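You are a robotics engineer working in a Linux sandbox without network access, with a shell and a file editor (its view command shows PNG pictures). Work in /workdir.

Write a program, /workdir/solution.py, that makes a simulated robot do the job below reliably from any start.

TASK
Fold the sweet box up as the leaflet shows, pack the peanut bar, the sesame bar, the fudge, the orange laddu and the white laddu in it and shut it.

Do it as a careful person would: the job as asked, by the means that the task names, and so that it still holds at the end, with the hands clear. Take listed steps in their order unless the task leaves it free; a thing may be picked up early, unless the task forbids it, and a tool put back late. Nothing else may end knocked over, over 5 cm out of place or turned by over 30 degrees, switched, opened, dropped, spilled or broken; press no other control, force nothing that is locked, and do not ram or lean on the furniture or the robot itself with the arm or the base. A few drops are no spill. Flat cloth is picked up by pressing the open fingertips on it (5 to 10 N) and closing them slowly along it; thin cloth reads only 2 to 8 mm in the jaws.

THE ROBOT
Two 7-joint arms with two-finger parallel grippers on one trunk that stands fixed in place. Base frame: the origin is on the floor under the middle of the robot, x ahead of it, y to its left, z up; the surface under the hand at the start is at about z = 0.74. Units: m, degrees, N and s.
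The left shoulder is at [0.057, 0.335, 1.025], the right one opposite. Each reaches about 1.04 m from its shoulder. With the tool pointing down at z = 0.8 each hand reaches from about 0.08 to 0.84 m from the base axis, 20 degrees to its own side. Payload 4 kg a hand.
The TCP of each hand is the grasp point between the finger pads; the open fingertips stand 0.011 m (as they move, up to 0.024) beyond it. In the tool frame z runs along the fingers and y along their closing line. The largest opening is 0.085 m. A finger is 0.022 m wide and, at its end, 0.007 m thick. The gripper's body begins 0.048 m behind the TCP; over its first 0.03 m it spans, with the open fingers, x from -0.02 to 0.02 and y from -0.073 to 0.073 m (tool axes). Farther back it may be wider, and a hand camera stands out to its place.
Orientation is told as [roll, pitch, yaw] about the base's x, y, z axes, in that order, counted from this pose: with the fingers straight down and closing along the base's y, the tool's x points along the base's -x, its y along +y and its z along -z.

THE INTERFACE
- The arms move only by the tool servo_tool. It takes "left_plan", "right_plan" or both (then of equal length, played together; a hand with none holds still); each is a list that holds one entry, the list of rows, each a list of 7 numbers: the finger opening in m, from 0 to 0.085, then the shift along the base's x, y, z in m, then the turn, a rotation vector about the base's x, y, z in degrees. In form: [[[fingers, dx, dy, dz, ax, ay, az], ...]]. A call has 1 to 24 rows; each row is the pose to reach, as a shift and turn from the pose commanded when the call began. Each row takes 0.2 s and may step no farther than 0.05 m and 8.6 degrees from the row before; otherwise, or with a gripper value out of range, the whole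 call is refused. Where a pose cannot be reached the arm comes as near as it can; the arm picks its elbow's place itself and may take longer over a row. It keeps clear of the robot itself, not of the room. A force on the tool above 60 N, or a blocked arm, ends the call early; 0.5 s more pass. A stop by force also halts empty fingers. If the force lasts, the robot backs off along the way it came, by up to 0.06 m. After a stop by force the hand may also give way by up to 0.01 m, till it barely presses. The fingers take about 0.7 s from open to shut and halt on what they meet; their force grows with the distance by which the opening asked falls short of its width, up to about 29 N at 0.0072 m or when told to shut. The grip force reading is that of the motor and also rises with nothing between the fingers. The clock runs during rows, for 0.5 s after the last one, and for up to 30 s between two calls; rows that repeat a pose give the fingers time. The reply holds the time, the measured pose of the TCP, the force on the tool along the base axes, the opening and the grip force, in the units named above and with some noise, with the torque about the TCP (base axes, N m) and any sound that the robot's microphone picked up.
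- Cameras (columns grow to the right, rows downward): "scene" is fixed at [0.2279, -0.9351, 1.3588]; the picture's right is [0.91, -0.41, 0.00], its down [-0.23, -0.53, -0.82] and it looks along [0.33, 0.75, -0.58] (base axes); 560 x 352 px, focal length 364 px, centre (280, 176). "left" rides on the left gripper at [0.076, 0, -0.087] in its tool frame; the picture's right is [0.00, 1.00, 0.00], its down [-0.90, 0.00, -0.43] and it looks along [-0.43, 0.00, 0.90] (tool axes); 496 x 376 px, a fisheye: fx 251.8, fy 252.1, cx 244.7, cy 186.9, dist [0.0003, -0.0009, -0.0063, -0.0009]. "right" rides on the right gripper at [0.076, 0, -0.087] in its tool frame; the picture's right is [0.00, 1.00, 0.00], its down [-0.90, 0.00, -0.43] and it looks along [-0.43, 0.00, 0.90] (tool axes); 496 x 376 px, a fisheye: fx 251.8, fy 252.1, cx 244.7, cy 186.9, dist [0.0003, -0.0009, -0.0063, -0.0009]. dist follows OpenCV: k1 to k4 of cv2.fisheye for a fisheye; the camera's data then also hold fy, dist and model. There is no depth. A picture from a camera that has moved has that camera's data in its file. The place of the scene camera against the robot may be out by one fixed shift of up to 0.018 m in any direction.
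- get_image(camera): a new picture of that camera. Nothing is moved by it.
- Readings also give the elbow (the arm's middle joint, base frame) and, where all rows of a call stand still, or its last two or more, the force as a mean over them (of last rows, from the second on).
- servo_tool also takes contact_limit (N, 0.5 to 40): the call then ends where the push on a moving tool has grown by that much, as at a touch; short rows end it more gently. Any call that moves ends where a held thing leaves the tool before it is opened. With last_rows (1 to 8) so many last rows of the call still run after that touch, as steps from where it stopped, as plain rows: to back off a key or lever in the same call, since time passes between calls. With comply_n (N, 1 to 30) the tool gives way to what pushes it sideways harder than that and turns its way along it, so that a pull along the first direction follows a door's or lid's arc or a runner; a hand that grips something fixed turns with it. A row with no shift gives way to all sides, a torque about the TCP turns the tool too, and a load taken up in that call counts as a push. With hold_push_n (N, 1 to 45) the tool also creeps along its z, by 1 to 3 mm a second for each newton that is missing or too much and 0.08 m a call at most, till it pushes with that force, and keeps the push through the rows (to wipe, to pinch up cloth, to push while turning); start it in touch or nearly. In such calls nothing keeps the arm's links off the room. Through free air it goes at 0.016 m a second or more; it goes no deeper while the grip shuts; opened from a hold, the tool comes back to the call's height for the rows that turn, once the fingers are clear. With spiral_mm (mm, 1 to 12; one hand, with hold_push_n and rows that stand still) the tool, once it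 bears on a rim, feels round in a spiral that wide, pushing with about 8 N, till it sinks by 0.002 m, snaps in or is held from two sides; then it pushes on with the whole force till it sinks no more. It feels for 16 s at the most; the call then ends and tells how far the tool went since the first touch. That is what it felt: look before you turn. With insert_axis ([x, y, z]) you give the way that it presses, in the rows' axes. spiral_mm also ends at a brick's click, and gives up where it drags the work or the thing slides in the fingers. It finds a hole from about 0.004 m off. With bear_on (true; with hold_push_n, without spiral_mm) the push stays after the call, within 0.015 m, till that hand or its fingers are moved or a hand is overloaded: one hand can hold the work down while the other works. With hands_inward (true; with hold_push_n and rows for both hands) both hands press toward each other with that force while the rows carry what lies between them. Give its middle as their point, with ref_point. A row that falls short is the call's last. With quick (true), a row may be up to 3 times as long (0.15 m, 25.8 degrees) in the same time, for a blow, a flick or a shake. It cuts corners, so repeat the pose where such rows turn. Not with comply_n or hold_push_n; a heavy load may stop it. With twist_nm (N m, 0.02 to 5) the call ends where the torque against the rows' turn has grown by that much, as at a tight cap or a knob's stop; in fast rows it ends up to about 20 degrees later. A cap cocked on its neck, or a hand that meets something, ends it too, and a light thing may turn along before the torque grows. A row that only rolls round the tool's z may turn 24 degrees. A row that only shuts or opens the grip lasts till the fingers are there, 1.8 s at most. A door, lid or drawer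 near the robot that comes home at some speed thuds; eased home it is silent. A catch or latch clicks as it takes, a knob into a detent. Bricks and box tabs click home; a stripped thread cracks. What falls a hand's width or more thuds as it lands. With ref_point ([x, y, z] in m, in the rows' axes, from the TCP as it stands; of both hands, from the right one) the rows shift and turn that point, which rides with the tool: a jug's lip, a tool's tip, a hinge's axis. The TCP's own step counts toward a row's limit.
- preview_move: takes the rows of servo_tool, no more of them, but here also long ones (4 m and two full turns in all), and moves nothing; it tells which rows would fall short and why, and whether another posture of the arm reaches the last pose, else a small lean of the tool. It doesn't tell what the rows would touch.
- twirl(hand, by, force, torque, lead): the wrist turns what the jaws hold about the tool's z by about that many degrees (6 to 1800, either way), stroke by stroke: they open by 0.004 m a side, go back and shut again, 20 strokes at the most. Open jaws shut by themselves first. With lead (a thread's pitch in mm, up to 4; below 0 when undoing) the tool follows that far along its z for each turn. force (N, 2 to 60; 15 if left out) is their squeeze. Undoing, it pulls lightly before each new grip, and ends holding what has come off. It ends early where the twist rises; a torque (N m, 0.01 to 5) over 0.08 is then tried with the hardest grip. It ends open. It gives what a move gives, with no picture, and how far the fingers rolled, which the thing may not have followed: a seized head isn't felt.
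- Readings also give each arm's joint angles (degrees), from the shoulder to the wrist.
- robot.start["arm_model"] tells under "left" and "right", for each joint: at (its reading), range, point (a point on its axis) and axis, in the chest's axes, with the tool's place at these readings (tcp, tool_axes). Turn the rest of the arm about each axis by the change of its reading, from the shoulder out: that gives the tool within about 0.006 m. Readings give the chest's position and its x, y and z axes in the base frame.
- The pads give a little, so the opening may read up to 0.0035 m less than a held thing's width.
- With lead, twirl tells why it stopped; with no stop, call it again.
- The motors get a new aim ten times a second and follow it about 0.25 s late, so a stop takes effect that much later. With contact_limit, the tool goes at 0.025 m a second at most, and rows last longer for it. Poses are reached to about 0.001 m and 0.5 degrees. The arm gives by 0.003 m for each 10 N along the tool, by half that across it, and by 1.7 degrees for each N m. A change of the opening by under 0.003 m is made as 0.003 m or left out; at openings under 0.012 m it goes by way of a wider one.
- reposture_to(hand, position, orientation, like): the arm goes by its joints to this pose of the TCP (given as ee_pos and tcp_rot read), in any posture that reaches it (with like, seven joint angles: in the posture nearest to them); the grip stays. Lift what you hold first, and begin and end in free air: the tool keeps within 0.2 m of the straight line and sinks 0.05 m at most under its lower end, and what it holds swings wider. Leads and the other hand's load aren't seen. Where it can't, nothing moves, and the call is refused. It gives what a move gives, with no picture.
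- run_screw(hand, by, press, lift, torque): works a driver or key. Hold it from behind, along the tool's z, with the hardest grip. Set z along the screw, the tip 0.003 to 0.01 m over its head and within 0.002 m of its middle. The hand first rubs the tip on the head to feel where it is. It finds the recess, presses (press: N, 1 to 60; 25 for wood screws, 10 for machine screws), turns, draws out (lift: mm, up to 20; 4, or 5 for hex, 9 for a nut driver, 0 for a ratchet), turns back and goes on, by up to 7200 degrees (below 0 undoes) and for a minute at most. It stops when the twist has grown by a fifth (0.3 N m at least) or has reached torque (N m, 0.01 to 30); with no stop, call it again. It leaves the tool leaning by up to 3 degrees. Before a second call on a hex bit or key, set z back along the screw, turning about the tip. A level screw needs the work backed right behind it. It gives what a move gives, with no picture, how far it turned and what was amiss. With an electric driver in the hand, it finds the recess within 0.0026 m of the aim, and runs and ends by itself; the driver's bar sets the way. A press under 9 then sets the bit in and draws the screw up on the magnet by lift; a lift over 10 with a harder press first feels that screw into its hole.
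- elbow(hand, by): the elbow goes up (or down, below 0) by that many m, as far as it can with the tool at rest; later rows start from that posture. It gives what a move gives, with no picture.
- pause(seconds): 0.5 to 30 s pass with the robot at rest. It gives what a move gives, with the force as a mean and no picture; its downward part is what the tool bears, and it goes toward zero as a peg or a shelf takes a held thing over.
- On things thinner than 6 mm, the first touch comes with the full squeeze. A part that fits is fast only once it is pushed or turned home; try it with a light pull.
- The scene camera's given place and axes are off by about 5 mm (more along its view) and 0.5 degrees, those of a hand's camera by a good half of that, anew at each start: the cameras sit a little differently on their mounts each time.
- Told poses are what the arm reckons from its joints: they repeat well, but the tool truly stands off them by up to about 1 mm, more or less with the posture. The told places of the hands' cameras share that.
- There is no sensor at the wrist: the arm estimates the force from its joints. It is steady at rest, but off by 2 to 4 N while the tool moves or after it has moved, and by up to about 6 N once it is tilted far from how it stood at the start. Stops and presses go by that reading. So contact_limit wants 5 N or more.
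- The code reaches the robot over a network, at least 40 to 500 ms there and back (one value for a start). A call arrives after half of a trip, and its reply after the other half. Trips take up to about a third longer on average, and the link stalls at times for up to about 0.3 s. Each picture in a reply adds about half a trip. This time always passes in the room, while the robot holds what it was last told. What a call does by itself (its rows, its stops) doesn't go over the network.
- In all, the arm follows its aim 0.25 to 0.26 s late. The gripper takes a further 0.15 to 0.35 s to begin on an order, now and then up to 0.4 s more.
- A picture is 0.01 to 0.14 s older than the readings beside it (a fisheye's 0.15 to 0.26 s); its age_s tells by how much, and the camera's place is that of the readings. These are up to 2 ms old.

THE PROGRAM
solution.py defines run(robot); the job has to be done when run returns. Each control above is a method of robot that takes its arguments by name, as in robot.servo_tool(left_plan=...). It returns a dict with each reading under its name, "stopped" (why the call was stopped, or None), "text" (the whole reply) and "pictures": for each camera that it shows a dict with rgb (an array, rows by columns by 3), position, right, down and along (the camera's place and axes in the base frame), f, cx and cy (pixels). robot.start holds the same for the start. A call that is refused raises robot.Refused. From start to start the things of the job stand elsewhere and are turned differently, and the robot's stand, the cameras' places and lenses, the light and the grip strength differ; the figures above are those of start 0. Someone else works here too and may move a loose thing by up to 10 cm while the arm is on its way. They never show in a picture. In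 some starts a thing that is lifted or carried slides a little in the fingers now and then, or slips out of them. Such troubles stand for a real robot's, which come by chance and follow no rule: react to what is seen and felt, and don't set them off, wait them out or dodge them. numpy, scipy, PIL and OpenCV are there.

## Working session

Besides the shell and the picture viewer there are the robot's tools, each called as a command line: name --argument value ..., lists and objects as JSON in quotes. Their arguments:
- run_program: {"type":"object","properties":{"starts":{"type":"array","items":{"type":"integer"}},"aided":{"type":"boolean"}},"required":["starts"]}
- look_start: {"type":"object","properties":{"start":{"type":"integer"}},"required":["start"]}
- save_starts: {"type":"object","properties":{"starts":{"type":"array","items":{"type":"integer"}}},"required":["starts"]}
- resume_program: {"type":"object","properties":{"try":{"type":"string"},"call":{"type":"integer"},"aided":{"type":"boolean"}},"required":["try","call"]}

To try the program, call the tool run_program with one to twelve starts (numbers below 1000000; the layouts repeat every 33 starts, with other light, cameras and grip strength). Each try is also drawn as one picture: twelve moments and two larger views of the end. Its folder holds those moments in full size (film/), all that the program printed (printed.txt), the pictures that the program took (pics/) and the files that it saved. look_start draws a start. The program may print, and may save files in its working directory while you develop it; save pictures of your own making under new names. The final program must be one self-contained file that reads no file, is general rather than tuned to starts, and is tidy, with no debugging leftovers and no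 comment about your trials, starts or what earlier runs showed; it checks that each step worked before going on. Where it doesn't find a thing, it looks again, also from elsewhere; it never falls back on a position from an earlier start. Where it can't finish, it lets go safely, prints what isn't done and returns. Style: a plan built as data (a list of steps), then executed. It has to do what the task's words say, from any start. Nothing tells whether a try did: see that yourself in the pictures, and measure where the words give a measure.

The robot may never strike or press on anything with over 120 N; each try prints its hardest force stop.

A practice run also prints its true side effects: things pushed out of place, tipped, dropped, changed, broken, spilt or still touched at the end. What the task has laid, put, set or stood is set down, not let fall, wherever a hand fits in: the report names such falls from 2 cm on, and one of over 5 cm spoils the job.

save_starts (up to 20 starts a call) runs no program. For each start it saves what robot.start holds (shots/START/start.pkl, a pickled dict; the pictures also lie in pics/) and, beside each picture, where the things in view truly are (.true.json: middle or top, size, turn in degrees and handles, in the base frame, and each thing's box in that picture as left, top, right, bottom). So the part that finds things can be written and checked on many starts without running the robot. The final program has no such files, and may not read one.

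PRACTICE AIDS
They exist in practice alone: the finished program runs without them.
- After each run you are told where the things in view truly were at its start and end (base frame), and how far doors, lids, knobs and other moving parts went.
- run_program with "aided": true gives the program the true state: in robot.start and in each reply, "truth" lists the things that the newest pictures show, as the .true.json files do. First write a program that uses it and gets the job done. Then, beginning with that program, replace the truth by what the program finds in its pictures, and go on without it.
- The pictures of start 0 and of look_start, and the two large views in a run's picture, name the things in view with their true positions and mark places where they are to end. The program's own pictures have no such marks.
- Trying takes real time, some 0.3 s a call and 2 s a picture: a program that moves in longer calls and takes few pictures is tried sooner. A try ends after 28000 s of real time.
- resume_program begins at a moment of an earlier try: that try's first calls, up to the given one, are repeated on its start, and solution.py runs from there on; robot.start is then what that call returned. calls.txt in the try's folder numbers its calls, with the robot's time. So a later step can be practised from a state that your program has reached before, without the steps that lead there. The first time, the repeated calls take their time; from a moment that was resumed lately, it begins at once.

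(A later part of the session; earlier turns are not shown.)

```bash
cd /workdir && cat src/f_pack.py
```

```text
class Job(Folder):
    """The steps that survey the table, lay the work out and pack the sweets."""

    def __init__(self, robot):
        super().__init__(robot)
        self.sweets = {}
        self.packed = []
        self.bare = None
        self.laid_out = False

    def calibrate(self):
        """Finds the blank, and takes both cameras' errors from views of it from all round."""
        self.arms.get_ready()
        pictures = {hand: [self.picture(hand)] for hand in HANDS}

        def views():
            self.gain = {hand: colour_gain(hand, pictures[hand]) for hand in HANDS}
            return [View(hand, picture, self.gain[hand], self.errors[hand])
                    for hand in HANDS for picture in pictures[hand]]

        self.box = Box().sought_in(views())
        spots = {}
        for hand, y in (("left", 130), ("right", -220)):
            away = self.box.to_table(pose(0, y, 0))[:2] - SHOULDER[hand][:2]
            spots[hand] = SHOULDER[hand][:2] + away * min(1, 650 / np.linalg.norm(away))
        spots["right"][1] = min(spots["right"][1], spots["left"][1] - 300)
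        for yaw, z in ((0, 90), (90, 210), (180, 80)):
            self.travel(z, left=pose(*spots["left"], z, yaw, opening=OPEN),
                        right=pose(*spots["right"], z, -yaw, opening=OPEN))
            for hand in HANDS:
                pictures[hand].append(self.picture(hand))
        seen = views()
        self.box = Box().sought_in(seen)
        self.box.fit(seen, (25, 12), {})
        self.box.fit(seen, (10, 6, 3, 2), {}, self.errors)
        require(self.box.match > 0.6, "the blank isn't to be seen")

    def others(self, *names):
        """All sweets but these, as sure sightings."""
        return [(1.0, other, place) for other, place in self.sweets.items() if other not in names]

    def find_sweets(self):
        """Looks the table over until all sweets that aren't packed are found. Returns the views."""
        wanted = [name for name in SWEETS if name not in self.packed]
        views, found = [], self.others(*wanted)
        for x, y in ((540, 190), (730, 190), (540, 20), (560, 350), (780, 320), (700, 0), (450, 150)):
            self.travel(left=eye_over(x, y, 340, 180))
            views.append(self.view("left"))
            found += [seen for name in wanted for seen in sightings(views[-1], name, (x + 60, y), 270)
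                      if seen[2][0] > self.table_edge]
            places = sort_out(found)
            if len(views) > 1 and len(places) == len(SWEETS):
                self.sweets = places
                return views
        raise Trouble("not found: " + ", ".join(name for name in wanted if name not in places))

    def survey(self):
        """Finds the table's near edge, the sweets and the bare wood between them."""
        self.travel(left=eye_over(540, 190, 340, 180), right=eye_over(420, -300, 340, -180))
        views = [self.view(hand) for hand in HANDS]

        def seen(layer):
            return np.max([sample(layer(view) * view.clear, view.project(grid(MAP_XS, MAP_YS, 0)))
                           for view in views], axis=0) > 0.5

        wood = seen(lambda view: view.wood)
        other = seen(lambda view: 1 - view.card) & ~wood
        balance = (other.astype(int) - wood)[MAP_XS < 620][:, MAP_YS < 350].sum(axis=1)
        self.table_edge = MAP_XS[np.argmax(np.cumsum(balance))]
        views += self.find_sweets()
        self.bare = cv2.medianBlur(seen(lambda view: view.wood).astype(np.uint8), 5)
        x = min(self.table_edge + 108, 585)
        places = [np.array([x, y, 0]) for y in (-185, -200, -215)]
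        self.work_place = min(places, key=lambda place: len(self.in_the_way(place)))

    def way_to(self, goal):
        """The blank's places as it slides to the goal, turning about its middle."""
        middle = np.array([0, -80])
        start, end = (np.r_[placed(middle, place), place[2]] for place in (self.box.place, goal))
        count = int(np.max(np.abs(end - start) / (18, 18, 4))) + 2
        return [np.r_[placed(-middle, place), place[2]] for place in np.linspace(start, end, count)]

    def distance_to_work(self, goal):
        """A map of the distance to where the blank will slide and be folded."""
        free = np.ones(self.bare.shape, np.uint8)
        blank = [panel.outline for panel in PANELS.values()]
        finger = rectangle(14, 34) + (EDGES["front wall"].offset, 220)
        for outlines, place, margin in [(blank, place, 1) for place in self.way_to(goal)[1:]] + [(blank + [finger], goal, 10)]:
            for outline in outlines:
                corners = np.int32(np.round((placed(outline, place) - (MAP_XS[0], MAP_YS[0]))[:, ::-1] / 4))
                cv2.fillPoly(free, [corners], 0)
                cv2.polylines(free, [corners], True, 0, margin)
        return 4 * cv2.distanceTransform(free, cv2.DIST_L2, 5)

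    def distance_to_tray(self):
        """A map of the distance to the tray and its open lid."""
        x, y = np.moveaxis(self.box.local(grid(MAP_XS, MAP_YS, 0)[..., :2]), -1, 0)
        return np.maximum(np.abs(x), y) - WALL_Y - 20

    def in_the_way(self, goal):
        distance = self.distance_to_work(goal)
        return [name for name, place in self.sweets.items() if np.min(sample(
            distance, (top_points(name, place)[None, :, 1::-1] - (MAP_YS[0], MAP_XS[0])) / 4, 99)) < 1]

    def free_spots(self, name, allowed):
        """Spots of bare table for a sweet, the nearest first."""
        radius = np.linalg.norm(footprint(name, np.zeros(3)), axis=1).max()
        spots = grid(MAP_XS, MAP_YS, 0)[..., :2]
        room = np.minimum(4 * cv2.distanceTransform(self.bare, cv2.DIST_L2, 5), allowed)
        for other, place in self.sweets.items():
            if other != name:
                room = np.minimum(room, np.linalg.norm(spots - place[:2], axis=2) - SWEETS[other].length / 2)
        room[np.linalg.norm(spots - SHOULDER["left"][:2], axis=2) > 690] = 0
        cost = np.linalg.norm(spots - self.sweets[name][:2], axis=2) + 8 * np.maximum(radius + 30 - room, 0)
        usable = room > radius + 8
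        require(usable.any(), f"there is no room for the {name}")
        return spots[usable][np.argsort(cost[usable])]

    def set_aside(self, name, allowed):
        """Moves a sweet to a free spot within easy reach, first drawing nearer one that lies crosswise far off."""
        for depth in (1.5, 2.5, 3, 3.5, 3.5):
            self.find_again(name)
            spot = self.free_spots(name, allowed)[0]
            radial = bearing(spot - SHOULDER["left"][:2])
            grasp = self.choose_grasp(name, [np.r_[spot, radial + turn] for turn in (90, 45, 135, 0)], 0)
            if grasp:
                return self.carry(name, grasp)
            self.nudge(name, depth)
        raise Trouble(f"the fingers don't get at the {name}")

    def make_room(self):
        for _ in SWEETS:
            for name in self.in_the_way(self.work_place)[:1]:
                self.set_aside(name, self.distance_to_work(self.work_place))

    def is_in_place(self, slack=1):
        return np.all(np.abs(self.box.place - self.work_place) / slack < (13, 12, 4.5))

    def drag_paths(self):
        """For each hand, the poses in which its fingertips go along with the blank to the work place."""
        places = self.way_to(self.work_place + (0, 0, 0.15 * (self.work_place - self.box.place)[2]))
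        paths = {}
        for hand, y, yaw, leans in (("left", 60, 112, (0, 16, 32)), ("right", -230, -225, (0, 16))):
            x = np.clip(self.table_edge + 45 - placed((0, y), self.box.place)[0], 0, 70)
            for lean in leans:
                touch = pose(x, y, CARD + FINGER_HALF_WIDTH * sin(lean), yaw, lean * heading(yaw))
                paths[hand] = [Box(place).to_table(touch) for place in places]
                if reaches(hand, *paths[hand]):
                    break
        return paths

    def lay_straight(self):
        """Slides the blank to the work place; the fingertips slip a little, and those with the longer way press harder."""
        for _ in range(7):
            self.travel(**{hand: at_height(path[0], TRAVEL_Z) for hand, path in self.drag_paths().items()})
            require(self.look_around(), "the blank isn't where it was")
            if self.is_in_place():
                self.laid_out = True
                return
            paths = self.drag_paths()
            self.move(**{hand: [shifted(path[0], z=8)] for hand, path in paths.items()})
            lengths = {hand: max(np.linalg.norm((path[-1] - path[0])[:2]), 4) for hand, path in paths.items()}
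            for hand, path in paths.items():
                slip = (path[-1] - path[0])[:2] * (0.08 + 4 / lengths[hand])
                depth = 3 + 6 * lengths[hand] / max(lengths.values())
                paths[hand] = [shifted(q, *(slip * k / (len(path) - 1)), -depth) for k, q in enumerate(path)]
            self.move(6, **{hand: path[:1] for hand, path in paths.items()})
            self.move(**paths)
            self.box.place = self.work_place.copy()
        raise Trouble("the blank doesn't slide into place")

    def draw_near(self):
        """Takes the tray by its front wall and draws it toward the sweets, where both hands reach the lid."""
        self.over(left=astride_front(93.3, 75, 35))
        self.look(*HANDS)
        tops = np.concatenate([top_points(name, place) for name, place in self.sweets.items()])
        ahead = tops[np.abs(tops[:, 0] - self.work_place[0]) < 115, 1]
        self.go(25, left=[astride_front(93.3, 25, 35)] + [astride_front(93.3, 25, 7)] * 4)
        tip = self.tip("left")
        require(7.5 < tip[6] < 12 and tip[2] < 32, "the front wall isn't between the fingers")
        x = min(self.work_place[0], self.table_edge + 95)
        self.work_place[:2] = x, np.min(ahead - 140, initial=at_arms_length(x, 675))
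        self.box.place = self.work_place.copy()
        self.go(15, left=[astride_front(93.3, 25, 7)])
        self.go(25, left=[astride_front(93.3, 25, 35)] * 3 + [astride_front(93.3, TRAVEL_Z, 35)] * 2)
        self.look(*HANDS)

    def take_stock(self, after_trouble):
        """Readies the arms for a step; after trouble, also finds the box and brings it back if it has strayed."""
        if self.arms.is_twisted():
            self.let_go()
            self.arms.move({hand: [at_height(q, max(q[2], 230))] for hand, q in self.arms.aim.items()})
            self.arms.get_ready()
        if after_trouble and self.gain:
            self.find_box()
            if self.laid_out and not self.is_in_place(1 if not self.packed else 3):
                if self.locked:
                    self.draw_near()
                else:
                    self.lay_straight()

    def find_again(self, name):
        """Looks at a sweet from close above, following it if it has been moved."""
        for _ in range(4):
            last = self.sweets[name]
            yaw = 180 + bearing(last - SHOULDER["left"])
            eyes = [eye_over(*(last[:2] + short * heading(yaw)), 200, yaw, tilt)
                    for short, tilt in ((-25, 10), (0, 25), (20, 35), (50, 45), (120, 45))]
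            self.travel(left=next((q for q in eyes if reaches("left", q)), eyes[-1]))
            place = sort_out(self.others(name) + sightings(self.view("left"), name, last, 130)).get(name)
            if place is None:
                self.find_sweets()
                continue
            self.sweets[name] = place
            if np.linalg.norm((place - last)[:2]) < 25:
                return
        raise Trouble(f"the {name} isn't to be seen")

    def sees(self, name):
        """Whether the left hand's camera sees the sweet where it should be."""
        place = self.sweets[name]
        return any(score > 0.42 and np.linalg.norm((seen - place)[:2]) < 13
                   for score, _, seen in sightings(self.view("left"), name, place, 12))

    def obstacles(self, name):
        """The top points of the box and of the other sweets."""
        rim = self.box.folded(RIM_PANEL, np.c_[RIM_POINT, np.full(len(RIM_POINT), CARD)])
        return np.concatenate([rim] + [top_points(other, place) for _, other, place in self.others(name)])

    def nudge(self, name, depth):
        """Draws a sweet toward the left shoulder under the fingertips, as far as the way is clear."""
        sweet, place, obstacles = SWEETS[name], self.sweets[name], self.obstacles(name)
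        yaw = 180 + bearing(place - SHOULDER["left"])
        ends = placed([(0, side * (sweet.length - sweet.width) / 2) for side in (-1, 1)], place)
        touches = [pose(*max(ends, key=heading(yaw).dot), sweet.height + FINGER_HALF_WIDTH * sin(lean),
                        yaw, lean * heading(yaw)) for lean in (20, 35, 50, 60)]
        touch = next((q for q in touches if reaches("left", q)), touches[-1])

        def is_clear(way):
            tops = top_points(name, place + (*way, 0))
            return (np.linalg.norm((tops[:, None] - obstacles)[..., :2], axis=2).min() > 8
                    and room_around(shifted(touch, *way), obstacles) > 4)

        ways = (length * heading(yaw + turn) for length in (130, 90, 50) for turn in (0, -20, 20, -40, 40, -60, 60))
        way = next((way for way in ways if all(is_clear(way * k) for k in sweep(0.2, 1, 0.2))), None)
        require(way is not None, f"the {name} is hemmed in")
        self.travel(left=shifted(touch, z=12))
        self.move(5, left=[shifted(touch, z=-depth)])
        self.move(15, left=[shifted(touch, *way, -depth)] * 2 + [shifted(touch, *way, 30)])

    def choose_grasp(self, name, goals, floor):
        """The best poses in which the left hand takes a sweet and sets it down at the first goal that it can."""
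        sweet, place, obstacles = SWEETS[name], self.sweets[name], self.obstacles(name)
        toward = SHOULDER["left"][:2] - place[:2]
        low, sways = (10 if sweet.shape == "ball" else 6), ((0,) if sweet.shape == "square" else (0, 10))
        picks = []
        for turn, tilt, sway, spare in itertools.product(
                range(0, 360, SYMMETRY[sweet.shape]), sweep(-50, 50, 12.5), sways, (20, 10)):
            yaw, z = (place[2] + 90 + turn + 15) % 360 - 15, low + FINGER_HALF_WIDTH * abs(sin(tilt))
            across = heading(yaw + 90) * np.sign(toward @ heading(yaw + 90))
            pick = pose(*place[:2], z + sway / 4, yaw, tilt * heading(yaw) + sway * across, sweet.width + spare)
            if wrist_turns("left", pick) and reaches("left", pick, shifted(pick, z=70)):
                room = min(room_around(pick, obstacles), 12)
                if room > 2:
                    picks.append((abs(tilt) + 5 * sway - spare - 6 * room, tilt, pick))
        for goal in goals:
            options = []
            for tilt, flip in itertools.product({tilt for _, tilt, _ in picks}, (90, 270)):
                yaw, z = (goal[2] + flip + 15) % 360 - 15, floor + low + FINGER_HALF_WIDTH * abs(sin(tilt))
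                put = pose(*goal[:2], z, yaw, tilt * heading(yaw), sweet.width + 6)
                if wrist_turns("left", put) and reaches("left", put, shifted(put, z=70)) and room_around(put, obstacles) > 2:
                    options += [(cost + 0.08 * (abs(pick[3] - self.arms.aim["left"][3]) + abs(yaw - pick[3])), pick, put)
                                for cost, pick_tilt, pick in picks if pick_tilt == tilt]
            if options:
                return Grasp(*min(options, key=lambda option: option[0])[1:], goal)
        return None

    def close_on(self, sweet, pick):
        """Closes the fingers until they just bear on a sweet. Returns the opening asked."""
        for squeeze in SQUEEZES[sweet.shape]:
            self.move(left=[pick] * 2 + [shifted(pick, opening=sweet.width - squeeze)] * 4)
            if 0.9 < self.arms.grip_force("left") < 8:
                return sweet.width - squeeze
        raise Trouble("nothing is between the fingers")

    def carry(self, name, grasp):
        """Picks a sweet up, carries it no higher than need be and sets it down; if the way is barred, puts it back."""
        pick, put, goal = grasp
        sweet = SWEETS[name]
        self.travel(left=shifted(pick, z=36))
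        require(self.sees(name), f"the {name} has been moved")
        require(not self.arms.move({"left": [pick]}, 12, contact_limit=8), f"the fingers came down on the {name}")
        grip, path = self.close_on(sweet, pick), []
        for q in np.linspace(pick, put, int(np.linalg.norm((put - pick)[:2]) / 30) + 2):
            over_wall = np.abs(self.box.local(q[:2])).max() < WALL_Y + sweet.length / 2 + 50
            path.append(shifted(q, z=64 if over_wall and self.locked else 42, opening=grip))
        if self.arms.move({"left": [path[0], *path, path[-1], shifted(put, z=30, opening=grip)]}, 35):
            put, goal = pick, self.sweets[name]
            self.travel(left=shifted(pick, z=30, opening=grip))
        self.arms.move({"left": [shifted(put, z=0.5, opening=grip)]}, 12, contact_limit=8)
        self.sweets[name] = goal
        down = shifted(self.arms.aim["left"], opening=put[6])
        self.move(25, left=[down] * 3 + [at_height(down, 60), shifted(at_height(down, TRAVEL_Z), opening=OPEN)])
        require(goal is grasp.goal and self.sees(name), f"the {name} hasn't arrived")

    def is_inside(self, name):
        """Whether a sweet lies in the tray, clear of where the wings and the flap come down."""
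        outline = self.box.local(footprint(name, self.sweets[name]))
        return np.all((outline > (-82, -89)) & (outline < (82, 80)))

    def free_slots(self, name):
        """Places in the tray that are clear of the other sweets, the sweet's own first."""
        own = np.array(SWEETS[name].slot, float)
        slots = [own + way for way in itertools.product(range(-108, 109, 6), range(-108, 109, 6), (0, 90))]
        taken = np.concatenate([[(0, 0, 0)]] + [top_points(other, at) for _, other, at in self.others(name)])[:, :2]
        for slot in sorted(slots, key=lambda slot: np.linalg.norm((slot - own) / (1, 1, 2))):
            goal = np.r_[placed(slot[:2], self.box.place), slot[2] + self.box.place[2]]
            apart = np.abs(turned(taken - goal[:2], -goal[2])) - (SWEETS[name].width / 2, SWEETS[name].length / 2)
            if np.all(np.abs(footprint(name, slot) + (0, 4)) < (76, 79)) and apart.max(axis=1).min() > 5:
                yield goal

    def pack(self, name):
        """Lays a sweet in the tray; one that lies awkwardly is first set down nearer."""
        self.over(left=eye_over(10, 40, 200, 160, 15), right=pose(0, -277, 230, -180, opening=45))
        self.look(*HANDS)
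        self.find_again(name)
        if not self.is_inside(name):
            grasp = self.choose_grasp(name, itertools.islice(self.free_slots(name), 9), CARD)
            if not grasp:
                self.set_aside(name, self.distance_to_tray())
                self.find_again(name)
                grasp = self.choose_grasp(name, self.free_slots(name), CARD)
            require(grasp, f"the fingers don't get at the {name}")
            self.carry(name, grasp)
        self.packed.append(name)


Step = namedtuple("Step", "what action arguments", defaults=[()])
PLAN = [
    Step("find the blank", Job.calibrate),
    Step("find the sweets", Job.survey),
    Step("clear the work place", Job.make_room),
    Step("lay the blank straight", Job.lay_straight),
    Step("fold the near side up", Job.raise_panel, ("near side", 160, 78)),
    Step("fold the far side up", Job.raise_panel, ("far side", 160, 78)),
    Step("turn the near front ear in", Job.turn_ear, ("near front ear", RIGHT_ON_FLOOR, 180, (0, 10), 135, 50)),
    Step("turn the far front ear in", Job.turn_ear, ("far front ear", RIGHT_ON_FLOOR, 180, (-11, 15), 135, 50)),
    Step("fold the front wall up", Job.raise_front),
    Step("roll the inner wall in", Job.roll_in),
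    Step("turn the near back ear in", Job.turn_ear, ("near back ear", LEFT_IN_TRAY, -180, (0, -10), 180, 82)),
    Step("turn the far back ear in", Job.turn_ear, ("far back ear", LEFT_IN_TRAY, -180, (0, -10), 180, 82)),
    Step("draw the tray nearer", Job.draw_near),
    Step("crease the near wing", Job.raise_panel, ("near wing", 172, 80)),
    Step("crease the far wing", Job.raise_panel, ("far wing", 172, 80)),
    Step("crease the flap", Job.raise_panel, ("flap", 108, 38)),
    Step("crease the near wing anew", Job.raise_panel, ("near wing", 172, 80)),
    Step("fold the back wall up", Job.raise_back),
    *(Step("pack the " + name, Job.pack, (name,)) for name in SWEETS),
    Step("shut the lid", Job.shut_lid),
]
ATTEMPTS = 4


def carry_out(job, step):
    """Tries a step until its checks pass, letting go and looking anew in between."""
    for attempt in range(ATTEMPTS):
        try:
            job.take_stock(attempt > 0)
            step.action(job, *step.arguments)
            return True
        except (Trouble, job.robot.Refused) as trouble:
            print(f"{step.what}: {trouble}")
            job.let_go()
    return False


def run(robot):
    job = Job(robot)
    for number, step in enumerate(PLAN):
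        if not carry_out(job, step):
            print("Not done: " + "; ".join(rest.what for rest in PLAN[number:]))
            return
    print("The box is folded, packed and shut.")
```

```bash
cd /workdir && cat src/a_arms.py && cat src/dev.py
```

```text
"""Folds the sweet box, packs the five sweets in it and shuts it.

Lengths are in mm and angles in degrees. The table frame is the robot's base
frame with z = 0 on the table top. The box frame has its origin under the
middle of the box's floor, y toward the front wall and the lid at -y.

A hand pose is (x, y, z, yaw, lean x, lean y, opening): the point between the
fingertips, the turn about the tool, and the way that the wrist leans.
"""
import itertools
import re
from collections import namedtuple

import cv2
import numpy as np
from scipy.optimize import least_squares
from scipy.spatial.transform import Rotation


class Trouble(Exception):
    """A step did not come off."""


def require(condition, complaint):
    if not condition:
        raise Trouble(complaint)


def sin(angle):
    return np.sin(np.radians(angle))


def cos(angle):
    return np.cos(np.radians(angle))


def heading(angle):
    return np.array([cos(angle), sin(angle)])


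def bearing(way):
    return np.degrees(np.arctan2(way[1], way[0]))


def wrap(angle, period=360):
    return (angle + period / 2) % period - period / 2


def turned(points, angle):
    return np.asarray(points, float) @ np.array([heading(angle), heading(angle + 90)])


def rotation(vector):
    return cv2.Rodrigues(np.radians(np.asarray(vector, float)))[0]


def sweep(first, last, step):
    return np.linspace(first, last, int(np.ceil(abs(last - first) / step)) + 1)


# ---------------------------------------------------------------- the arms

HANDS = ("left", "right")
TABLE_ORIGIN = np.array([0.0, 0.0, 740.0])
SHOULDER = {"left": np.array([60.0, 330.0, 285.0]), "right": np.array([60.0, -330.0, 285.0])}
UPPER_ARM, FOREARM, WRIST_TO_TCP = 421.0, 314.0, 310.0
WRIST_RANGE = (260.0, 718.0)
ELBOW_OUT = [-30, 36, -66, 84, 33, 80, 144]
TOOL_DOWN = np.diag([-1.0, 1.0, -1.0])
OPEN = 85.0
FINGER_HALF_WIDTH = 11.0
FINGER_THICKNESS = 6.5
ROW_SHIFT, ROW_TURN, ROWS_PER_CALL = 46.0, 8.3, 24
MOST_GIVE = 24.0


def pose(x, y, z, yaw=0, lean=(0, 0), opening=0):
    return np.array([x, y, z, yaw, *lean, opening], float)


def shifted(q, x=0, y=0, z=0, opening=None):
    return np.r_[q[:3] + (x, y, z), q[3:6], q[6] if opening is None else opening]


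def at_height(q, z):
    return shifted(q, z=z - q[2])


def tool_axes(q):
    return rotation((-q[5], q[4], 0)) @ rotation((0, 0, q[3])) @ TOOL_DOWN


def attitude(turn, about):
    """The yaw (near `about`) and the lean of a tool that is turned so from pointing down."""
    up = turn[:, 2]
    lean = up[:2] / max(np.hypot(*up[:2]), 1e-9) * np.degrees(np.arccos(min(up[2], 1)))
    level = rotation((lean[1], -lean[0], 0)) @ turn
    return about + wrap(bearing(level[:, 0]) - about), lean


def tip_length(opening):
    """How far the fingertips stand beyond the TCP; they swing on links."""
    return np.sqrt(57.5 ** 2 - (opening / 2 - 5.7) ** 2) - 33


def tcp_of(q):
    return q[:3] - tool_axes(q)[:, 2] * tip_length(q[6])


def wrist_of(hand, q):
    """The way from the shoulder to the wrist."""
    return tcp_of(q) - WRIST_TO_TCP * tool_axes(q)[:, 2] - SHOULDER[hand]


def stretch(hand, q):
    return np.linalg.norm(wrist_of(hand, q))


def wrist_bend(hand, q):
    """The least angle between forearm and tool, wherever the elbow is. A straight wrist may spin round."""
    span = stretch(hand, q)
    forearm = np.arccos(np.clip((FOREARM ** 2 + span ** 2 - UPPER_ARM ** 2) / (2 * FOREARM * span), -1, 1))
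    return np.degrees(np.arccos(tool_axes(q)[:, 2] @ wrist_of(hand, q) / span) - forearm)


def reaches(hand, *poses):
    return all(WRIST_RANGE[0] < stretch(hand, q) < WRIST_RANGE[1] for q in poses)


def at_arms_length(x, distance):
    """The y at which a point at this x lies so far to the right of the left shoulder."""
    return SHOULDER["left"][1] - np.sqrt(distance ** 2 - (x - SHOULDER["left"][0]) ** 2)


def wrist_turns(hand, q):
    """Whether the last joint has this yaw well within its range."""
    return abs(abs(q[3] - bearing(q[:3] - SHOULDER[hand])) - 155) < 147


def hand_balls(q):
    """Balls that cover the fingers, the camera and the wrist: their centres and radii."""
    half = q[6] / 2
    balls = [(0, 0, back, radius) for back, radius in ((100, 38), (140, 45), (190, 47), (240, 47), (290, 50), (335, 60))]
    for x, y, back, radius in ((0, half + 3, 8, 12), (0, half + 3, 28, 12), (0, half + 16, 52, 16),
                               (0, 30 + 0.66 * half, 75, 18), (0, 45, 100, 20), (80, 25, 115, 28)):
        balls += [(x, y, back, radius), (x, -y, back, radius)]
    balls = np.array(balls)
    return balls[:, :3] * (1, 1, -1) @ tool_axes(q).T + q[:3], balls[:, 3]


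def gap_between(left, right):
    (a, a_radii), (b, b_radii) = hand_balls(left), hand_balls(right)
    return np.min(np.linalg.norm(a[:, None] - b, axis=2) - a_radii[:, None] - b_radii)


class Arms:
    """Moves the hands through poses of the table frame."""

    def __init__(self, robot):
        self.robot = robot
        self.reading = robot.start
        self.aim = {hand: self.measured(hand) for hand in HANDS}
        self.clicks = 0

    def get_ready(self):
        """Brings both arms into a posture that leaves their joints room for the whole job."""
        for hand, y in zip(HANDS, (0.25, -0.25)):
            if np.max(np.abs(np.subtract(self.reading[hand + "_joint angles"], ELBOW_OUT))) > 65:
                self.reading = self.robot.reposture_to(hand=hand, position=[0.5, y, 1.02],
                                                       orientation=[0, 0, 0], like=ELBOW_OUT)
                self.aim[hand] = self.measured(hand)

    def is_twisted(self):
        """Whether an elbow or a wrist has swung over to its other side."""
        return any(np.any(np.abs(np.subtract(self.reading[hand + "_joint angles"], ELBOW_OUT))[[2, 4, 5]] > (120, 120, 80))
                   for hand in HANDS)

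    def measured(self, hand, opening=None):
        reading = self.reading
        if opening is None:
            opening = min(OPEN, 1000 * reading[hand + "_width"])
        turn = Rotation.from_euler("xyz", reading[hand + "_tcp_rot"], degrees=True).as_matrix()
        about = (reading[hand + "_joint angles"][6] - 135) * (1 if hand == "right" else -1)
        tcp = 1000 * np.array(reading[hand + "_ee_pos"]) - TABLE_ORIGIN
        return pose(*(tcp - turn[:, 2] * tip_length(opening)), *attitude(turn, about), opening)

    def force(self, hand):
        return np.array(self.reading[hand + "_contact_force"])

    def grip_force(self, hand):
        return self.reading[hand + "_gripper_force"]

    def rows(self, paths, step):
        """Cuts the paths, which are played side by side, into rows short enough."""
        rows = [{hand: self.aim[hand] for hand in paths}]
        for i in range(max(map(len, paths.values()))):
            legs = {hand: (rows[-1][hand], path[min(i, len(path) - 1)]) for hand, path in paths.items()}
            count = max(max(np.linalg.norm((b - a)[:3]) / step,
                            np.linalg.norm(tcp_of(b) - tcp_of(a)) / ROW_SHIFT,
                            (abs(b[3] - a[3]) + np.linalg.norm((b - a)[4:6])) / ROW_TURN)
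                        for a, b in legs.values())
            count = max(1, int(np.ceil(count - 1e-6)))
            rows += [{hand: a + (b - a) * (k + 1) / count for hand, (a, b) in legs.items()}
                     for k in range(count)]
        return rows[1:]

    def move(self, paths, step=42, **options):
        """Plays the paths, at most `step` a row. Returns why it was stopped, or None."""
        rows = self.rows(paths, step)
        while rows:
            batch, before = rows[:ROWS_PER_CALL], dict(self.aim)
            plans = {hand + "_plan": [[self.servo_row(hand, row[hand]) for row in batch]] for hand in batch[0]}
            self.reading = self.robot.servo_tool(**plans, **options)
            self.aim.update(batch[-1])
            text, stopped = self.reading["text"], self.reading["stopped"]
            self.clicks += sum(line.count("click") for line in text.splitlines() if "heard" in line)
            if not stopped and "out of reach" not in text:
                rows = rows[ROWS_PER_CALL:]
                continue
            for hand in HANDS if stopped else paths:
                self.aim[hand] = self.measured(hand, self.aim[hand][6])
            row = re.search(r"stopped in row (\d+)", text)
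            if "left the tool" not in text:
                return str(stopped or "out of reach")
            # Card that gives way between the fingers counts as a lost load too: go on, and let the cameras tell.
            rows = [{**before, **rest} for rest in rows[min(int(row[1]) if row else len(batch), len(rows) - 1):]]
        return None

    def servo_row(self, hand, q):
        start = self.aim[hand]
        turn = Rotation.from_matrix(tool_axes(q) @ tool_axes(start).T).as_rotvec(degrees=True)
        return np.r_[np.clip(q[6], 0, OPEN) / 1000, (tcp_of(q) - tcp_of(start)) / 1000, turn].tolist()




# ======================= development harness (not part of the final file)
import pickle,base64,zlib,sys,time,traceback
TN={'front wall':'front wall','wall top':'wall top','inner wall':'inner wall','back wall':'back wall','lid':'lid','flap':'lid flap'}
for e_,t_ in (('near','right'),('far','left')): TN.update({e_+' side':t_+' side',e_+' front ear':t_+' front ear',e_+' back ear':t_+' back ear',e_+' wing':t_+' lid wing'})
def ab(n): return {'far wing':'fwi','near wing':'nwi'}.get(n) or ''.join(w[0] for w in n.split())
def trueplace(T):
    K={'front wall':(0,96.6),'back wall':(0,-96.6),'left side':(91.5,0),'right side':(-91.5,0)}; A=[];B=[]
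    for t in T:
        if t['name']=='sweet box': A.append((0,0)); B.append(t['centre'][:2])
        elif t['name'][10:] in K: A.append(K[t['name'][10:]]); B.append(t['pivot'][:2])
    if len(A)<2: return None
    a=np.array(A)@[1,1j]; b=np.array(B)@[1,1j]*1000; r=np.sum((b-b.mean())*np.conj(a-a.mean())); r/=abs(r); o=b.mean()-r*a.mean()
    return np.array([o.real,o.imag,np.degrees(np.angle(r))])
class Spy:
    def __init__(s,robot): s.r=robot; s.start=robot.start; s.Refused=robot.Refused; s.n=0; s.tp=np.zeros(3); s.A={}; np.set_printoptions(suppress=True); s.log=open('log.txt','w'); s.jl=open('joints.txt','w'); s.pics=[]; s.last=robot.start; s.job=None
    def p(s,*a): print(*a,file=s.log,flush=True)
    def servo_tool(s,**k):
        r=s.last=s.r.servo_tool(**k); s.n+=1; j=s.job; j.arms.reading=r
        f=sys._getframe(1)
        while f.f_code.co_name in ('move','go','travel','over'): f=f.f_back
        print(s.n,f.f_code.co_name,*[f"{h[0]} {np.round(r[h+'_joint angles']).astype(int).tolist()} {np.round(j.arms.measured(h)[:6]).astype(int).tolist()}" for h in HANDS if h+'_plan' in k],file=s.jl,flush=True)
        o=f"  {s.n} {f.f_code.co_name}:{f.f_lineno-f.f_code.co_firstlineno} t{r['t']:.0f}"
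        for h in HANDS:
            if h+'_plan' in k: q=j.tip(h); o+=f" {h[0].upper()}{q[0]:.0f},{q[1]:.0f},{q[2]:.0f}"+(f" w{q[6]:.1f} g{j.arms.grip_force(h):.0f}" if (j.arms.grip_force(h)>1 and q[6]>.3 and f.f_code.co_name!='carry') or f.f_code.co_name=='close_on' else '')
            F=j.felt(h)
            if np.abs(F).max()>2.5: o+=f" f{h[0]}("+' '.join(f'{x:.0f}' for x in F)+')'
            J=np.array(r[h+'_joint angles']); lim=np.abs(J-(0,0,0,73.5,0,0,0))>np.array([175,126,175,71.5,175,117,175])-4
            if h+'_plan' in k and (lim.any() or J[5]<8): s.p(f'!J {s.n}',h,*J.round().astype(int))
        A={t['name'][10:]:t['now'] for t in r.get('truth') or [] if 'now' in t}
        for n in CREASES:
            if abs(A.get(TN[n],s.A.get(n,0))-s.A.get(n,0))>2.5: s.A[n]=A[TN[n]]; o+=f" *{ab(n)}{s.A[n]:.0f}"
        tp=trueplace(r.get('truth') or [])
        if tp is not None and np.any(np.abs(tp-s.tp)>(2.5,2.5,1.5)): o+=' *box'+','.join(f'{x:.0f}' for x in tp-j.box.place); s.tp=tp
        s.p(o)
        for l in r['text'].split('\n'):
            if not l.startswith(('t:','left_','right_','chest','stops so')) and 'joints allow' not in l: s.p(f'!! {s.n}',l[:170])
        return r
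    def reposture_to(s,**k):
        r=s.last=s.r.reposture_to(**k); s.n+=1; s.p('!! reposture',r[k['hand']+'_joint angles'],r['stopped']); return r
    def get_image(s,camera):
        r=s.last=s.r.get_image(camera=camera); s.n+=1; j=s.job
        s.pics.append(dict(n=s.n,hand=camera,pic=r['pictures'][camera],truth=r.get('truth'),place=j.box.place.copy(),angle=dict(j.box.angle),step=s.step)); return r
def run(robot):
    spy=Spy(robot); job=spy.job=Job(spy); first=0; states={}
    HOLDS=[None,LEFT_ON_FLOOR,RIGHT_ON_FLOOR,LEFT_ON_LID,LEFT_IN_TRAY]
    if STATE:
        S=pickle.loads(zlib.decompress(base64.b64decode(STATE))); spy.n=S.pop('n'); w=S.pop('what'); first=[p.what for p in PLAN].index(w)
        job.box.place=S.pop('place'); job.box.angle=S.pop('angle'); job.arms.aim=S.pop('aim'); job.arms.clicks=S.pop('clicks'); job.holding=HOLDS[S.pop('hold')]; job.__dict__.update(S)
    fit=Box.fit
    def logfit(b,views,reach,doubt,errors=None):
        r=fit(b,views,reach,doubt,errors)
        if reach[-1]<=3:
            T=spy.last.get('truth') or []; tp=trueplace(T); A={t['name'][10:]:t['now'] for t in T if 'now' in t}
            o=f" V{spy.n} {b.match:.2f} at {b.place.round(1)}"+(f" err {(b.place-tp).round(1)}" if tp is not None else '')
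            for n in CREASES:
                a=b.angle[n]; t=A.get(TN[n])
                if n not in ("wall top","inner wall") and (abs(a-shown.get(n,0))>5 or (t is not None and abs(a-t)>5)): o+=f" {ab(n)}={a:.0f}"+(f"/{t:.0f}" if t is not None else ''); shown[n]=a
            spy.p(re.sub(' +',' ',o))
            if errors: spy.p(' V cal',*[e.round(1).tolist() for e in errors.values()])
        return r
    rows0=Arms.rows
    def rows(a,paths,step):
        R=rows0(a,paths,step)
        if sys._getframe(1).f_code.co_name=='move':
            g=min(gap_between(**{**a.aim,**r}) for r in R)
            if g<0: spy.p(f'!G {spy.n+1} gap {g:.0f}')
        return R
    Arms.rows=rows
    shown={}; Box.fit=logfit
    so=sort_out
    def logsort(found):
        P=so(found); T={t['name']:t for t in spy.last.get('truth') or []}; o=f' S{spy.n}'
        for sc,n,p in found:
            if P.get(n) is p and sc<1: o+=f" {n.split()[0]} {sc:.2f} "+(f"e{(p[:2]-np.array(T[n]['centre'][:2])*1000).round().tolist()}" if n in T else str(p.round().tolist()))
        spy.p(o.replace('.0,',',').replace('.0]',']')); return P
    globals()['sort_out']=logsort
    si=sightings
    def logsight(view,name,c,r):
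        S=si(view,name,c,r)
        if r<20: spy.p(f' A{spy.n}',*[f'{sc:.2f} {(p-c)[:2].round()}' for sc,_,p in S[:1]])
        return S
    globals()['sightings']=logsight
    globals()['print']=lambda *a,**k:(__builtins__['print'] if isinstance(__builtins__,dict) else __builtins__.print)(*(a if k else ('XX',spy.n)+a),**(k or dict(file=spy.log,flush=True)))
    lg=job.let_go
    def let_go(): spy.get_image('scene'); return lg() if ATTEMPTS>1 else None
    job.let_go=let_go
    try:
        for i,step in list(enumerate(PLAN))[first:]:
            S={k:v for k,v in job.__dict__.items() if k not in ('robot','arms','box','holding','let_go')}
            S.update(n=spy.n,what=step.what,place=job.box.place,angle=job.box.angle,aim=job.arms.aim,clicks=job.arms.clicks,hold=[h is job.holding for h in HOLDS].index(True))
            states[i]=pickle.dumps(S); spy.step=i
            spy.p(f"== {i} {step.what} (call {spy.n}, t {job.arms.reading['t']:.0f})"+(f" edge {job.table_edge} work {job.work_place}" if i==2 else ''))
            if i==STOP: HOOK(job,spy); break
            if not carry_out(job,step): spy.p('XX FAILED'); break
        else: spy.p(f"== DONE t {job.arms.reading['t']:.0f}")
    except Exception: spy.p('XX',traceback.format_exc()[-900:])
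    finally:
        pickle.dump(states,open('states.pkl','wb')); pickle.dump(dict(pics=spy.pics,gain=job.gain,errors=job.errors),open('out.pkl','wb'))
def HOOK(job,spy): pass
def TR(job,spy,tag=''):
    T=spy.last.get('truth') or []; tp=trueplace(T); A={t['name'][10:]:t['now'] for t in T if 'now' in t}
    spy.p(' T',tag,(tp-job.box.place).round(1) if tp is not None else '',*[f"{ab(n)}={A[TN[n]]:.0f}" for n in CREASES if abs(A.get(TN[n],0))>0.9]); return {n:A[TN[n]] for n in CREASES if TN[n] in A},tp
```

```bash
cd /workdir && ./st 066_start13 9 | cut -c1-220
```

```text
== 9 roll the inner wall in (call 128, t 198)
V135 0.69 at [ 547.8 -182.4 0.2] err [ 1. -0.2 0.2] fw=38/37 ns=76/73 nfe=80 nbe=5/-38 fs=82/82 ffe=69/75 fbe=9/-34
136 roll_over:9 L17,129,76 fl(0 5 2) fr(-2 0 26) *fw86 *wt5 *iw4 *nfe88 *ffe89
137 roll_over:11 L18,86,51 w63.2 g2 fl(0 3 9) fr(-1 0 26) *fw92 *wt58 *iw15 *ns81 *nfe107 *ffe106
138 roll_over:13 L16,81,15 w33.2 g2 fr(0 2 5) *fw88 *wt52 *iw97 *ns86 *nfe89 *fs86 *ffe89
!! 138 stopped in row 17 (left hand): the held thing left the tool; the commanded pose is now the measured one
139 roll_over:13 L18,86,16 w23.9 g4 R-1,-61,5 fr(-2 0 27) *iw107
!G 140 gap -3
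140 roll_in:6 R-72,93,73 *iw110 *box2,4,-0
!! 140 stopped in row 16 (left hand): the held thing left the tool; the commanded pose is now the measured one
141 roll_in:6 L20,91,11 w23.9 g1 fl(5 3 -4) R-73,93,73 fr(-6 0 8)
!G 142 gap -3
142 roll_in:7 fl(7 2 -3) R-74,93,66 fr(-9 -1 5)
!G 143 gap -1
143 roll_in:11 L20,94,11 w10.9 g7 fl(9 0 2) fr(-9 1 4) *wt56 *iw121
144 roll_in:13 L20,97,12 w9.3 g31 fl(8 -2 1) fr(-9 1 4)
!G 145 gap -0
145 roll_in:19 L21,97,5 w9.3 g31 fl(7 -2 3) R-72,95,57 fr(-11 0 20) *wt60
!G 146 gap -0
146 roll_in:19 L21,97,5 w9.3 g31 fl(8 -2 2) R-72,96,57 fr(-14 -2 32)
!G 147 gap -0
147 roll_in:19 L20,97,4 fl(10 -4 -4) R-72,96,56 fr(-14 -1 31) *wt70 *iw107
148 roll_in:19 L21,97,4 w13.3 g1 fl(10 -4 -4) R-72,96,55 fr(-18 -3 45)
!G 149 gap -0
149 roll_in:19 L21,98,4 w9.3 g26 fl(9 -1 3) R-72,95,56 fr(-12 0 18)
!G 150 gap -0
150 roll_in:19 L21,98,4 w9.3 g26 fl(10 -2 3) R-72,96,55 fr(-19 -5 44)
!G 151 gap -2
151 roll_in:20 R-30,-60,110 fr(0 1 3) *box-2,2,-0
152 roll_in:21 L18,95,89 w32.5 g2 fr(0 1 3) *wt52 *iw96 *box-1,17,-0
V154 0.26 at [ 547.4 -169.2 -0. ] err [ 0.6 -4.2 -0. ] fw=77/87 ns=90/88 nfe=89/89 nbe=4/-38 fs=88/88 ffe=89/89
V154 0.27 at [ 547.2 -169.5 0.1] err [ 0.4 -4.5 0.1] fw=77/87 nbe=3/-38
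XX 154 roll the inner wall in: the box isn't where it was
156 let_go:6 L18,95,170 R-20,-74,188 fr(-1 3 1) *fw51 *wt41 *iw70 *ns84 *nfe82 *fs82 *ffe81 *box-1,10,-0
157 find_box:4 L-67,131,168 fl(2 3 2) R-68,-170,168
V159 0.70 at [ 548.2 -172.3 -0.1] err [ 1.4 0.4 -0.2] fw=54/51 ns=83/84 nfe=89/82 nbe=6/-38
V159 0.75 at [ 548.2 -172.4 -0.1] err [ 1.3 0.3 -0.2] nfe=89/82 nbe=6/-38
160 lay_straight:3 L0,61,89 R0,-230,90
V162 0.64 at [ 547.7 -172.5 -0. ] err [0.9 0.4 0.1] fw=65/51 nfe=89/82 fs=83/82 ffe=89/81
V162 0.63 at [ 547.5 -172.5 0. ] err [0.8 0.4 0.1] fw=65/51 nfe=89/82 ffe=89/81
163 lay_straight:9 L1,60,10 fl(0 1 3) R0,-230,11 *fw47
164 lay_straight:15 L-1,58,3 fl(-3 3 16) R0,-230,2 fr(-5 0 18)
165 lay_straight:16 L2,45,3 fl(1 9 16) R1,-242,2 fr(-1 6 15) *box1,-11,-0
166 lay_straight:3 L0,60,90 R0,-230,90
V168 0.63 at [ 549. -184.3 -0.2] err [ 0.7 0.6 -0.3] fw=66/47 nfe=89/80 ffe=89/79
V168 0.63 at [ 549. -184.3 -0.2] err [ 0.7 0.6 -0.3] fw=66/47 nfe=89/80 ffe=89/79
V175 0.46 at [ 550.1 -174.2 0.1] err [ 1.9 10.6 0.1] fw=66/47 nbe=7/-38 ffe=89/79 fbe=10/-34
V175 0.45 at [ 550. -174.2 0.1] err [ 1.8 10.6 0.1] fw=65/47 nbe=6/-38 ffe=90/79 fbe=10/-34
176 roll_over:9 L18,73,50 w61.7 g1 fl(0 5 2) fr(-1 -1 26) *fw70 *wt38 *iw66 *nfe85 *ffe85
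177 roll_over:13 L17,72,35 fr(-1 1 3) *fw79 *iw83 *ns88 *nfe89 *fs88 *ffe89
!! 177 stopped in row 7 (left hand): the held thing left the tool; the commanded pose is now the measured one
178 roll_over:13 L18,87,16 w24.5 g1 R-1,-69,5 fr(-4 0 28) *fw90 *wt58 *iw117
!G 179 gap -3
179 roll_in:6 fl(5 2 -7) R-71,93,73 fr(-5 0 12) *iw104 *box0,6,0
!G 180 gap -3
180 roll_in:7 fl(8 3 3) R-75,92,61 fr(-8 0 -3) *wt67 *iw93
!G 181 gap -1
181 roll_in:11 L21,93,15 w9.3 g5 fl(10 -1 5) fr(-8 2 -1) *iw112 *box0,0,1
182 roll_in:13 L20,95,15 w9.3 g33 fl(10 -3 4) fr(-7 4 0)
!G 183 gap -0
183 roll_in:19 L21,95,13 w9.3 g33 fl(7 1 11) R-74,95,56 fr(-13 0 22)
!G 184 gap -0
184 roll_in:19 L21,95,13 w9.3 g33 fl(8 1 10) R-74,95,56 fr(-17 -3 38)
!G 185 gap -0
185 roll_in:19 L22,95,10 fl(10 0 6) R-73,95,53 fr(-15 -1 33) *wt92 *iw89
!! 185 heard: click, click
!G 186 gap -2
186 roll_in:20 fl(3 1 1) R-29,-60,109
187 roll_in:21 L19,95,89
V189 0.74 at [ 551.1 -169.9 0.5] err [-0.1 1.9 -0.1] fw=91/89 ns=91/89 nbe=7/-38 fs=90/89 fbe=10/-34
```

```bash
cd /workdir && cat fk.py; cat mk.py; cat ed.py; tail -32 runs/066_start13/joints.txt | head -14 | cut -c1-200
```

```text
import pickle,numpy as np,re,glob
from scipy.spatial.transform import Rotation as Ro
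M=pickle.load(open('/workdir/shots/0/start.pkl','rb'))['arm_model']
def chain(h,J):
    m=M[h]; js=[dict(point=p,axis=x,at=a) for p,x,a in zip(m['point'],m['axis'],m['at'])]; R=np.eye(3); t=np.zeros(3); P=[]
    for j,a in zip(js,J):
        p=R@np.array(j['point'])+t; ax=R@np.array(j['axis']); P.append(p); r=Ro.from_rotvec(ax*np.radians(a-j['at'])).as_matrix(); R=r@R; t=r@(t-p)+p
    P.append(R@np.array(m['tcp'])+t); return (np.array(P)+(0,0,1.0247-.74))*1000
def dist(a,b):
    A=np.concatenate([np.linspace(a[i],a[i+1],15) for i in range(3,7)]); B=np.concatenate([np.linspace(b[i],b[i+1],15) for i in range(3,7)])
    A,B=A[:50],B[:50]; D=np.linalg.norm(A[:,None]-B,axis=2); i,j=np.unravel_index(D.argmin(),D.shape); return round(D.min()),round(3+i/15,1),round(3+j/15,1)
def walk(run):
    S={}
    for l in open(f'/workdir/runs/{run}/joints.txt'):
        for h,J,q in re.findall(r'([lr]) (\[.*?\]) (\[.*?\])',l): S[h]=(eval(J),eval(q))
        if len(S)==2: yield int(l.split()[0]),l.split()[1],S,chain('left',S['l'][0]),chain('right',S['r'][0])
if __name__=='__main__':
    for run,ns in (('064_start13',(141,142)),('065_start13',(140,166,183,210,211)),('064_start3',(123,125)),('064_start25',(114,)),('064_start8',(125,)),('064_start28',(375,))):
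        for n,f,S,a,b in walk(run):
            if n in ns: print(run,n,dist(a,b),S['l'][0],'Lelb',a[3].round(),'Lwr',a[5].round(),'Relb',b[3].round(),'Rwr',b[5].round())
    W={}
    for d in glob.glob('runs/06[24]*'):
        for n,f,S,a,b in walk(d[5:]):
            W[f]=min(W.get(f,(999,)),dist(a,b)+(d[5:],n))
    print(*[f'{k}:{v}' for k,v in W.items() if v[0]<150],sep='\n')
#!/usr/bin/env python3
# mk.py final | mk.py [stop=N] [att=N] [res=RUN:STEP] [hook=file]
import sys,glob,pickle,base64,zlib,py_compile
s=''.join(open(f).read() for f in sorted(glob.glob('/workdir/src/?_*.py')))
open('/workdir/core.py','w').write(s)
if sys.argv[1:]!=['final']:
    o=dict(a.split('=') for a in sys.argv[1:]); st=''
    if 'res' in o:
        r,i=o['res'].split(':'); d=glob.glob(f'/workdir/runs/{r}')[0]; b=pickle.load(open(d+'/states.pkl','rb'))[int(i)]
        st=base64.b64encode(zlib.compress(b)).decode(); print('resume',d.split('/')[-1],'call',pickle.loads(b)['n'])
    s+=open('/workdir/src/dev.py').read()+f"STOP={o.get('stop',99)}\nSTATE={st!r}\n"+(f"ATTEMPTS={o['att']}\n" if 'att' in o else '')+(open(o['hook']).read() if 'hook' in o else '')
open('/workdir/solution.py','w').write(s); py_compile.compile('/workdir/solution.py',doraise=True)
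def sub(p,a,b):
    p='/workdir/src/'+p; s=open(p).read(); assert s.count(a)==1,(p,a,s.count(a)); open(p,'w').write(s.replace(a,b))
def between(p,a,b,new):
    p='/workdir/src/'+p; s=open(p).read(); i=s.index(a); j=s.index(b,i) if b else len(s); open(p,'w').write(s[:i]+new+s[j:])
A,B,C,D,E,F='a_arms.py b_box.py c_sweets.py d_paths.py e_job.py f_pack.py'.split()
145 roll_in l [46, 64, 20, 52, -20, 68, -30] [568, -86, 5, 181, 1, 0] r [2, 37, -31, 114, 30, 20, 38] [475, -87, 57, -89, -10, -14]
146 roll_in l [46, 64, 20, 52, -20, 68, -30] [568, -86, 5, 181, 1, -1] r [2, 37, -31, 115, 30, 19, 38] [475, -87, 57, -89, -10, -14]
147 roll_in l [46, 64, 20, 52, -20, 68, -30] [568, -86, 4, 181, 1, 0] r [2, 37, -31, 115, 30, 19, 38] [476, -87, 56, -89, -10, -15]
148 roll_in l [46, 64, 20, 52, -20, 67, -30] [568, -86, 4, 181, 1, 0] r [2, 37, -31, 115, 30, 19, 38] [476, -87, 55, -89, -10, -15]
149 roll_in l [46, 64, 20, 52, -20, 68, -30] [568, -85, 4, 181, 1, 0] r [2, 37, -31, 114, 30, 20, 38] [476, -87, 56, -89, -10, -14]
150 roll_in l [46, 64, 20, 52, -20, 68, -30] [568, -85, 4, 181, 1, 0] r [2, 37, -31, 115, 30, 19, 38] [476, -87, 55, -89, -10, -14]
151 roll_in r [-27, 50, -56, 89, 30, 66, 102] [518, -242, 110, -45, 7, -10]
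152 roll_in l [47, 58, 20, 50, -18, 75, -31] [566, -88, 89, 180, 0, 0]
156 let_go l [46, 55, 20, 43, -17, 84, -32] [566, -87, 170, 180, 0, 0] r [-29, 46, -60, 80, 27, 78, 106] [528, -256, 188, -45, 8, -10]
157 find_box l [76, 35, 36, 95, -2, 38, -47] [480, -52, 168, 180, -25, 0] r [-23, 12, -21, 128, 10, 16, -6] [480, -352, 168, -180, -25, 0]
160 lay_straight l [43, 58, 3, 48, -2, 74, 27] [549, -112, 89, 112, 0, 0] r [-12, 37, -6, 93, 4, 50, -40] [548, -402, 90, -225, 0, 0]
163 lay_straight l [43, 63, 2, 52, -2, 65, 27] [548, -112, 10, 112, 0, 0] r [-12, 44, -4, 96, 4, 40, -40] [548, -403, 11, -225, 0, 0]
164 lay_straight l [43, 63, 2, 53, -2, 63, 26] [547, -114, 3, 112, -1, 0] r [-11, 45, -4, 96, 4, 38, -40] [548, -402, 2, -225, 0, 0]
165 lay_straight l [44, 65, 2, 49, -2, 66, 26] [549, -127, 3, 112, -1, 0] r [-13, 45, -5, 96, 4, 38, -38] [549, -415, 2, -225, -1, -1]
```

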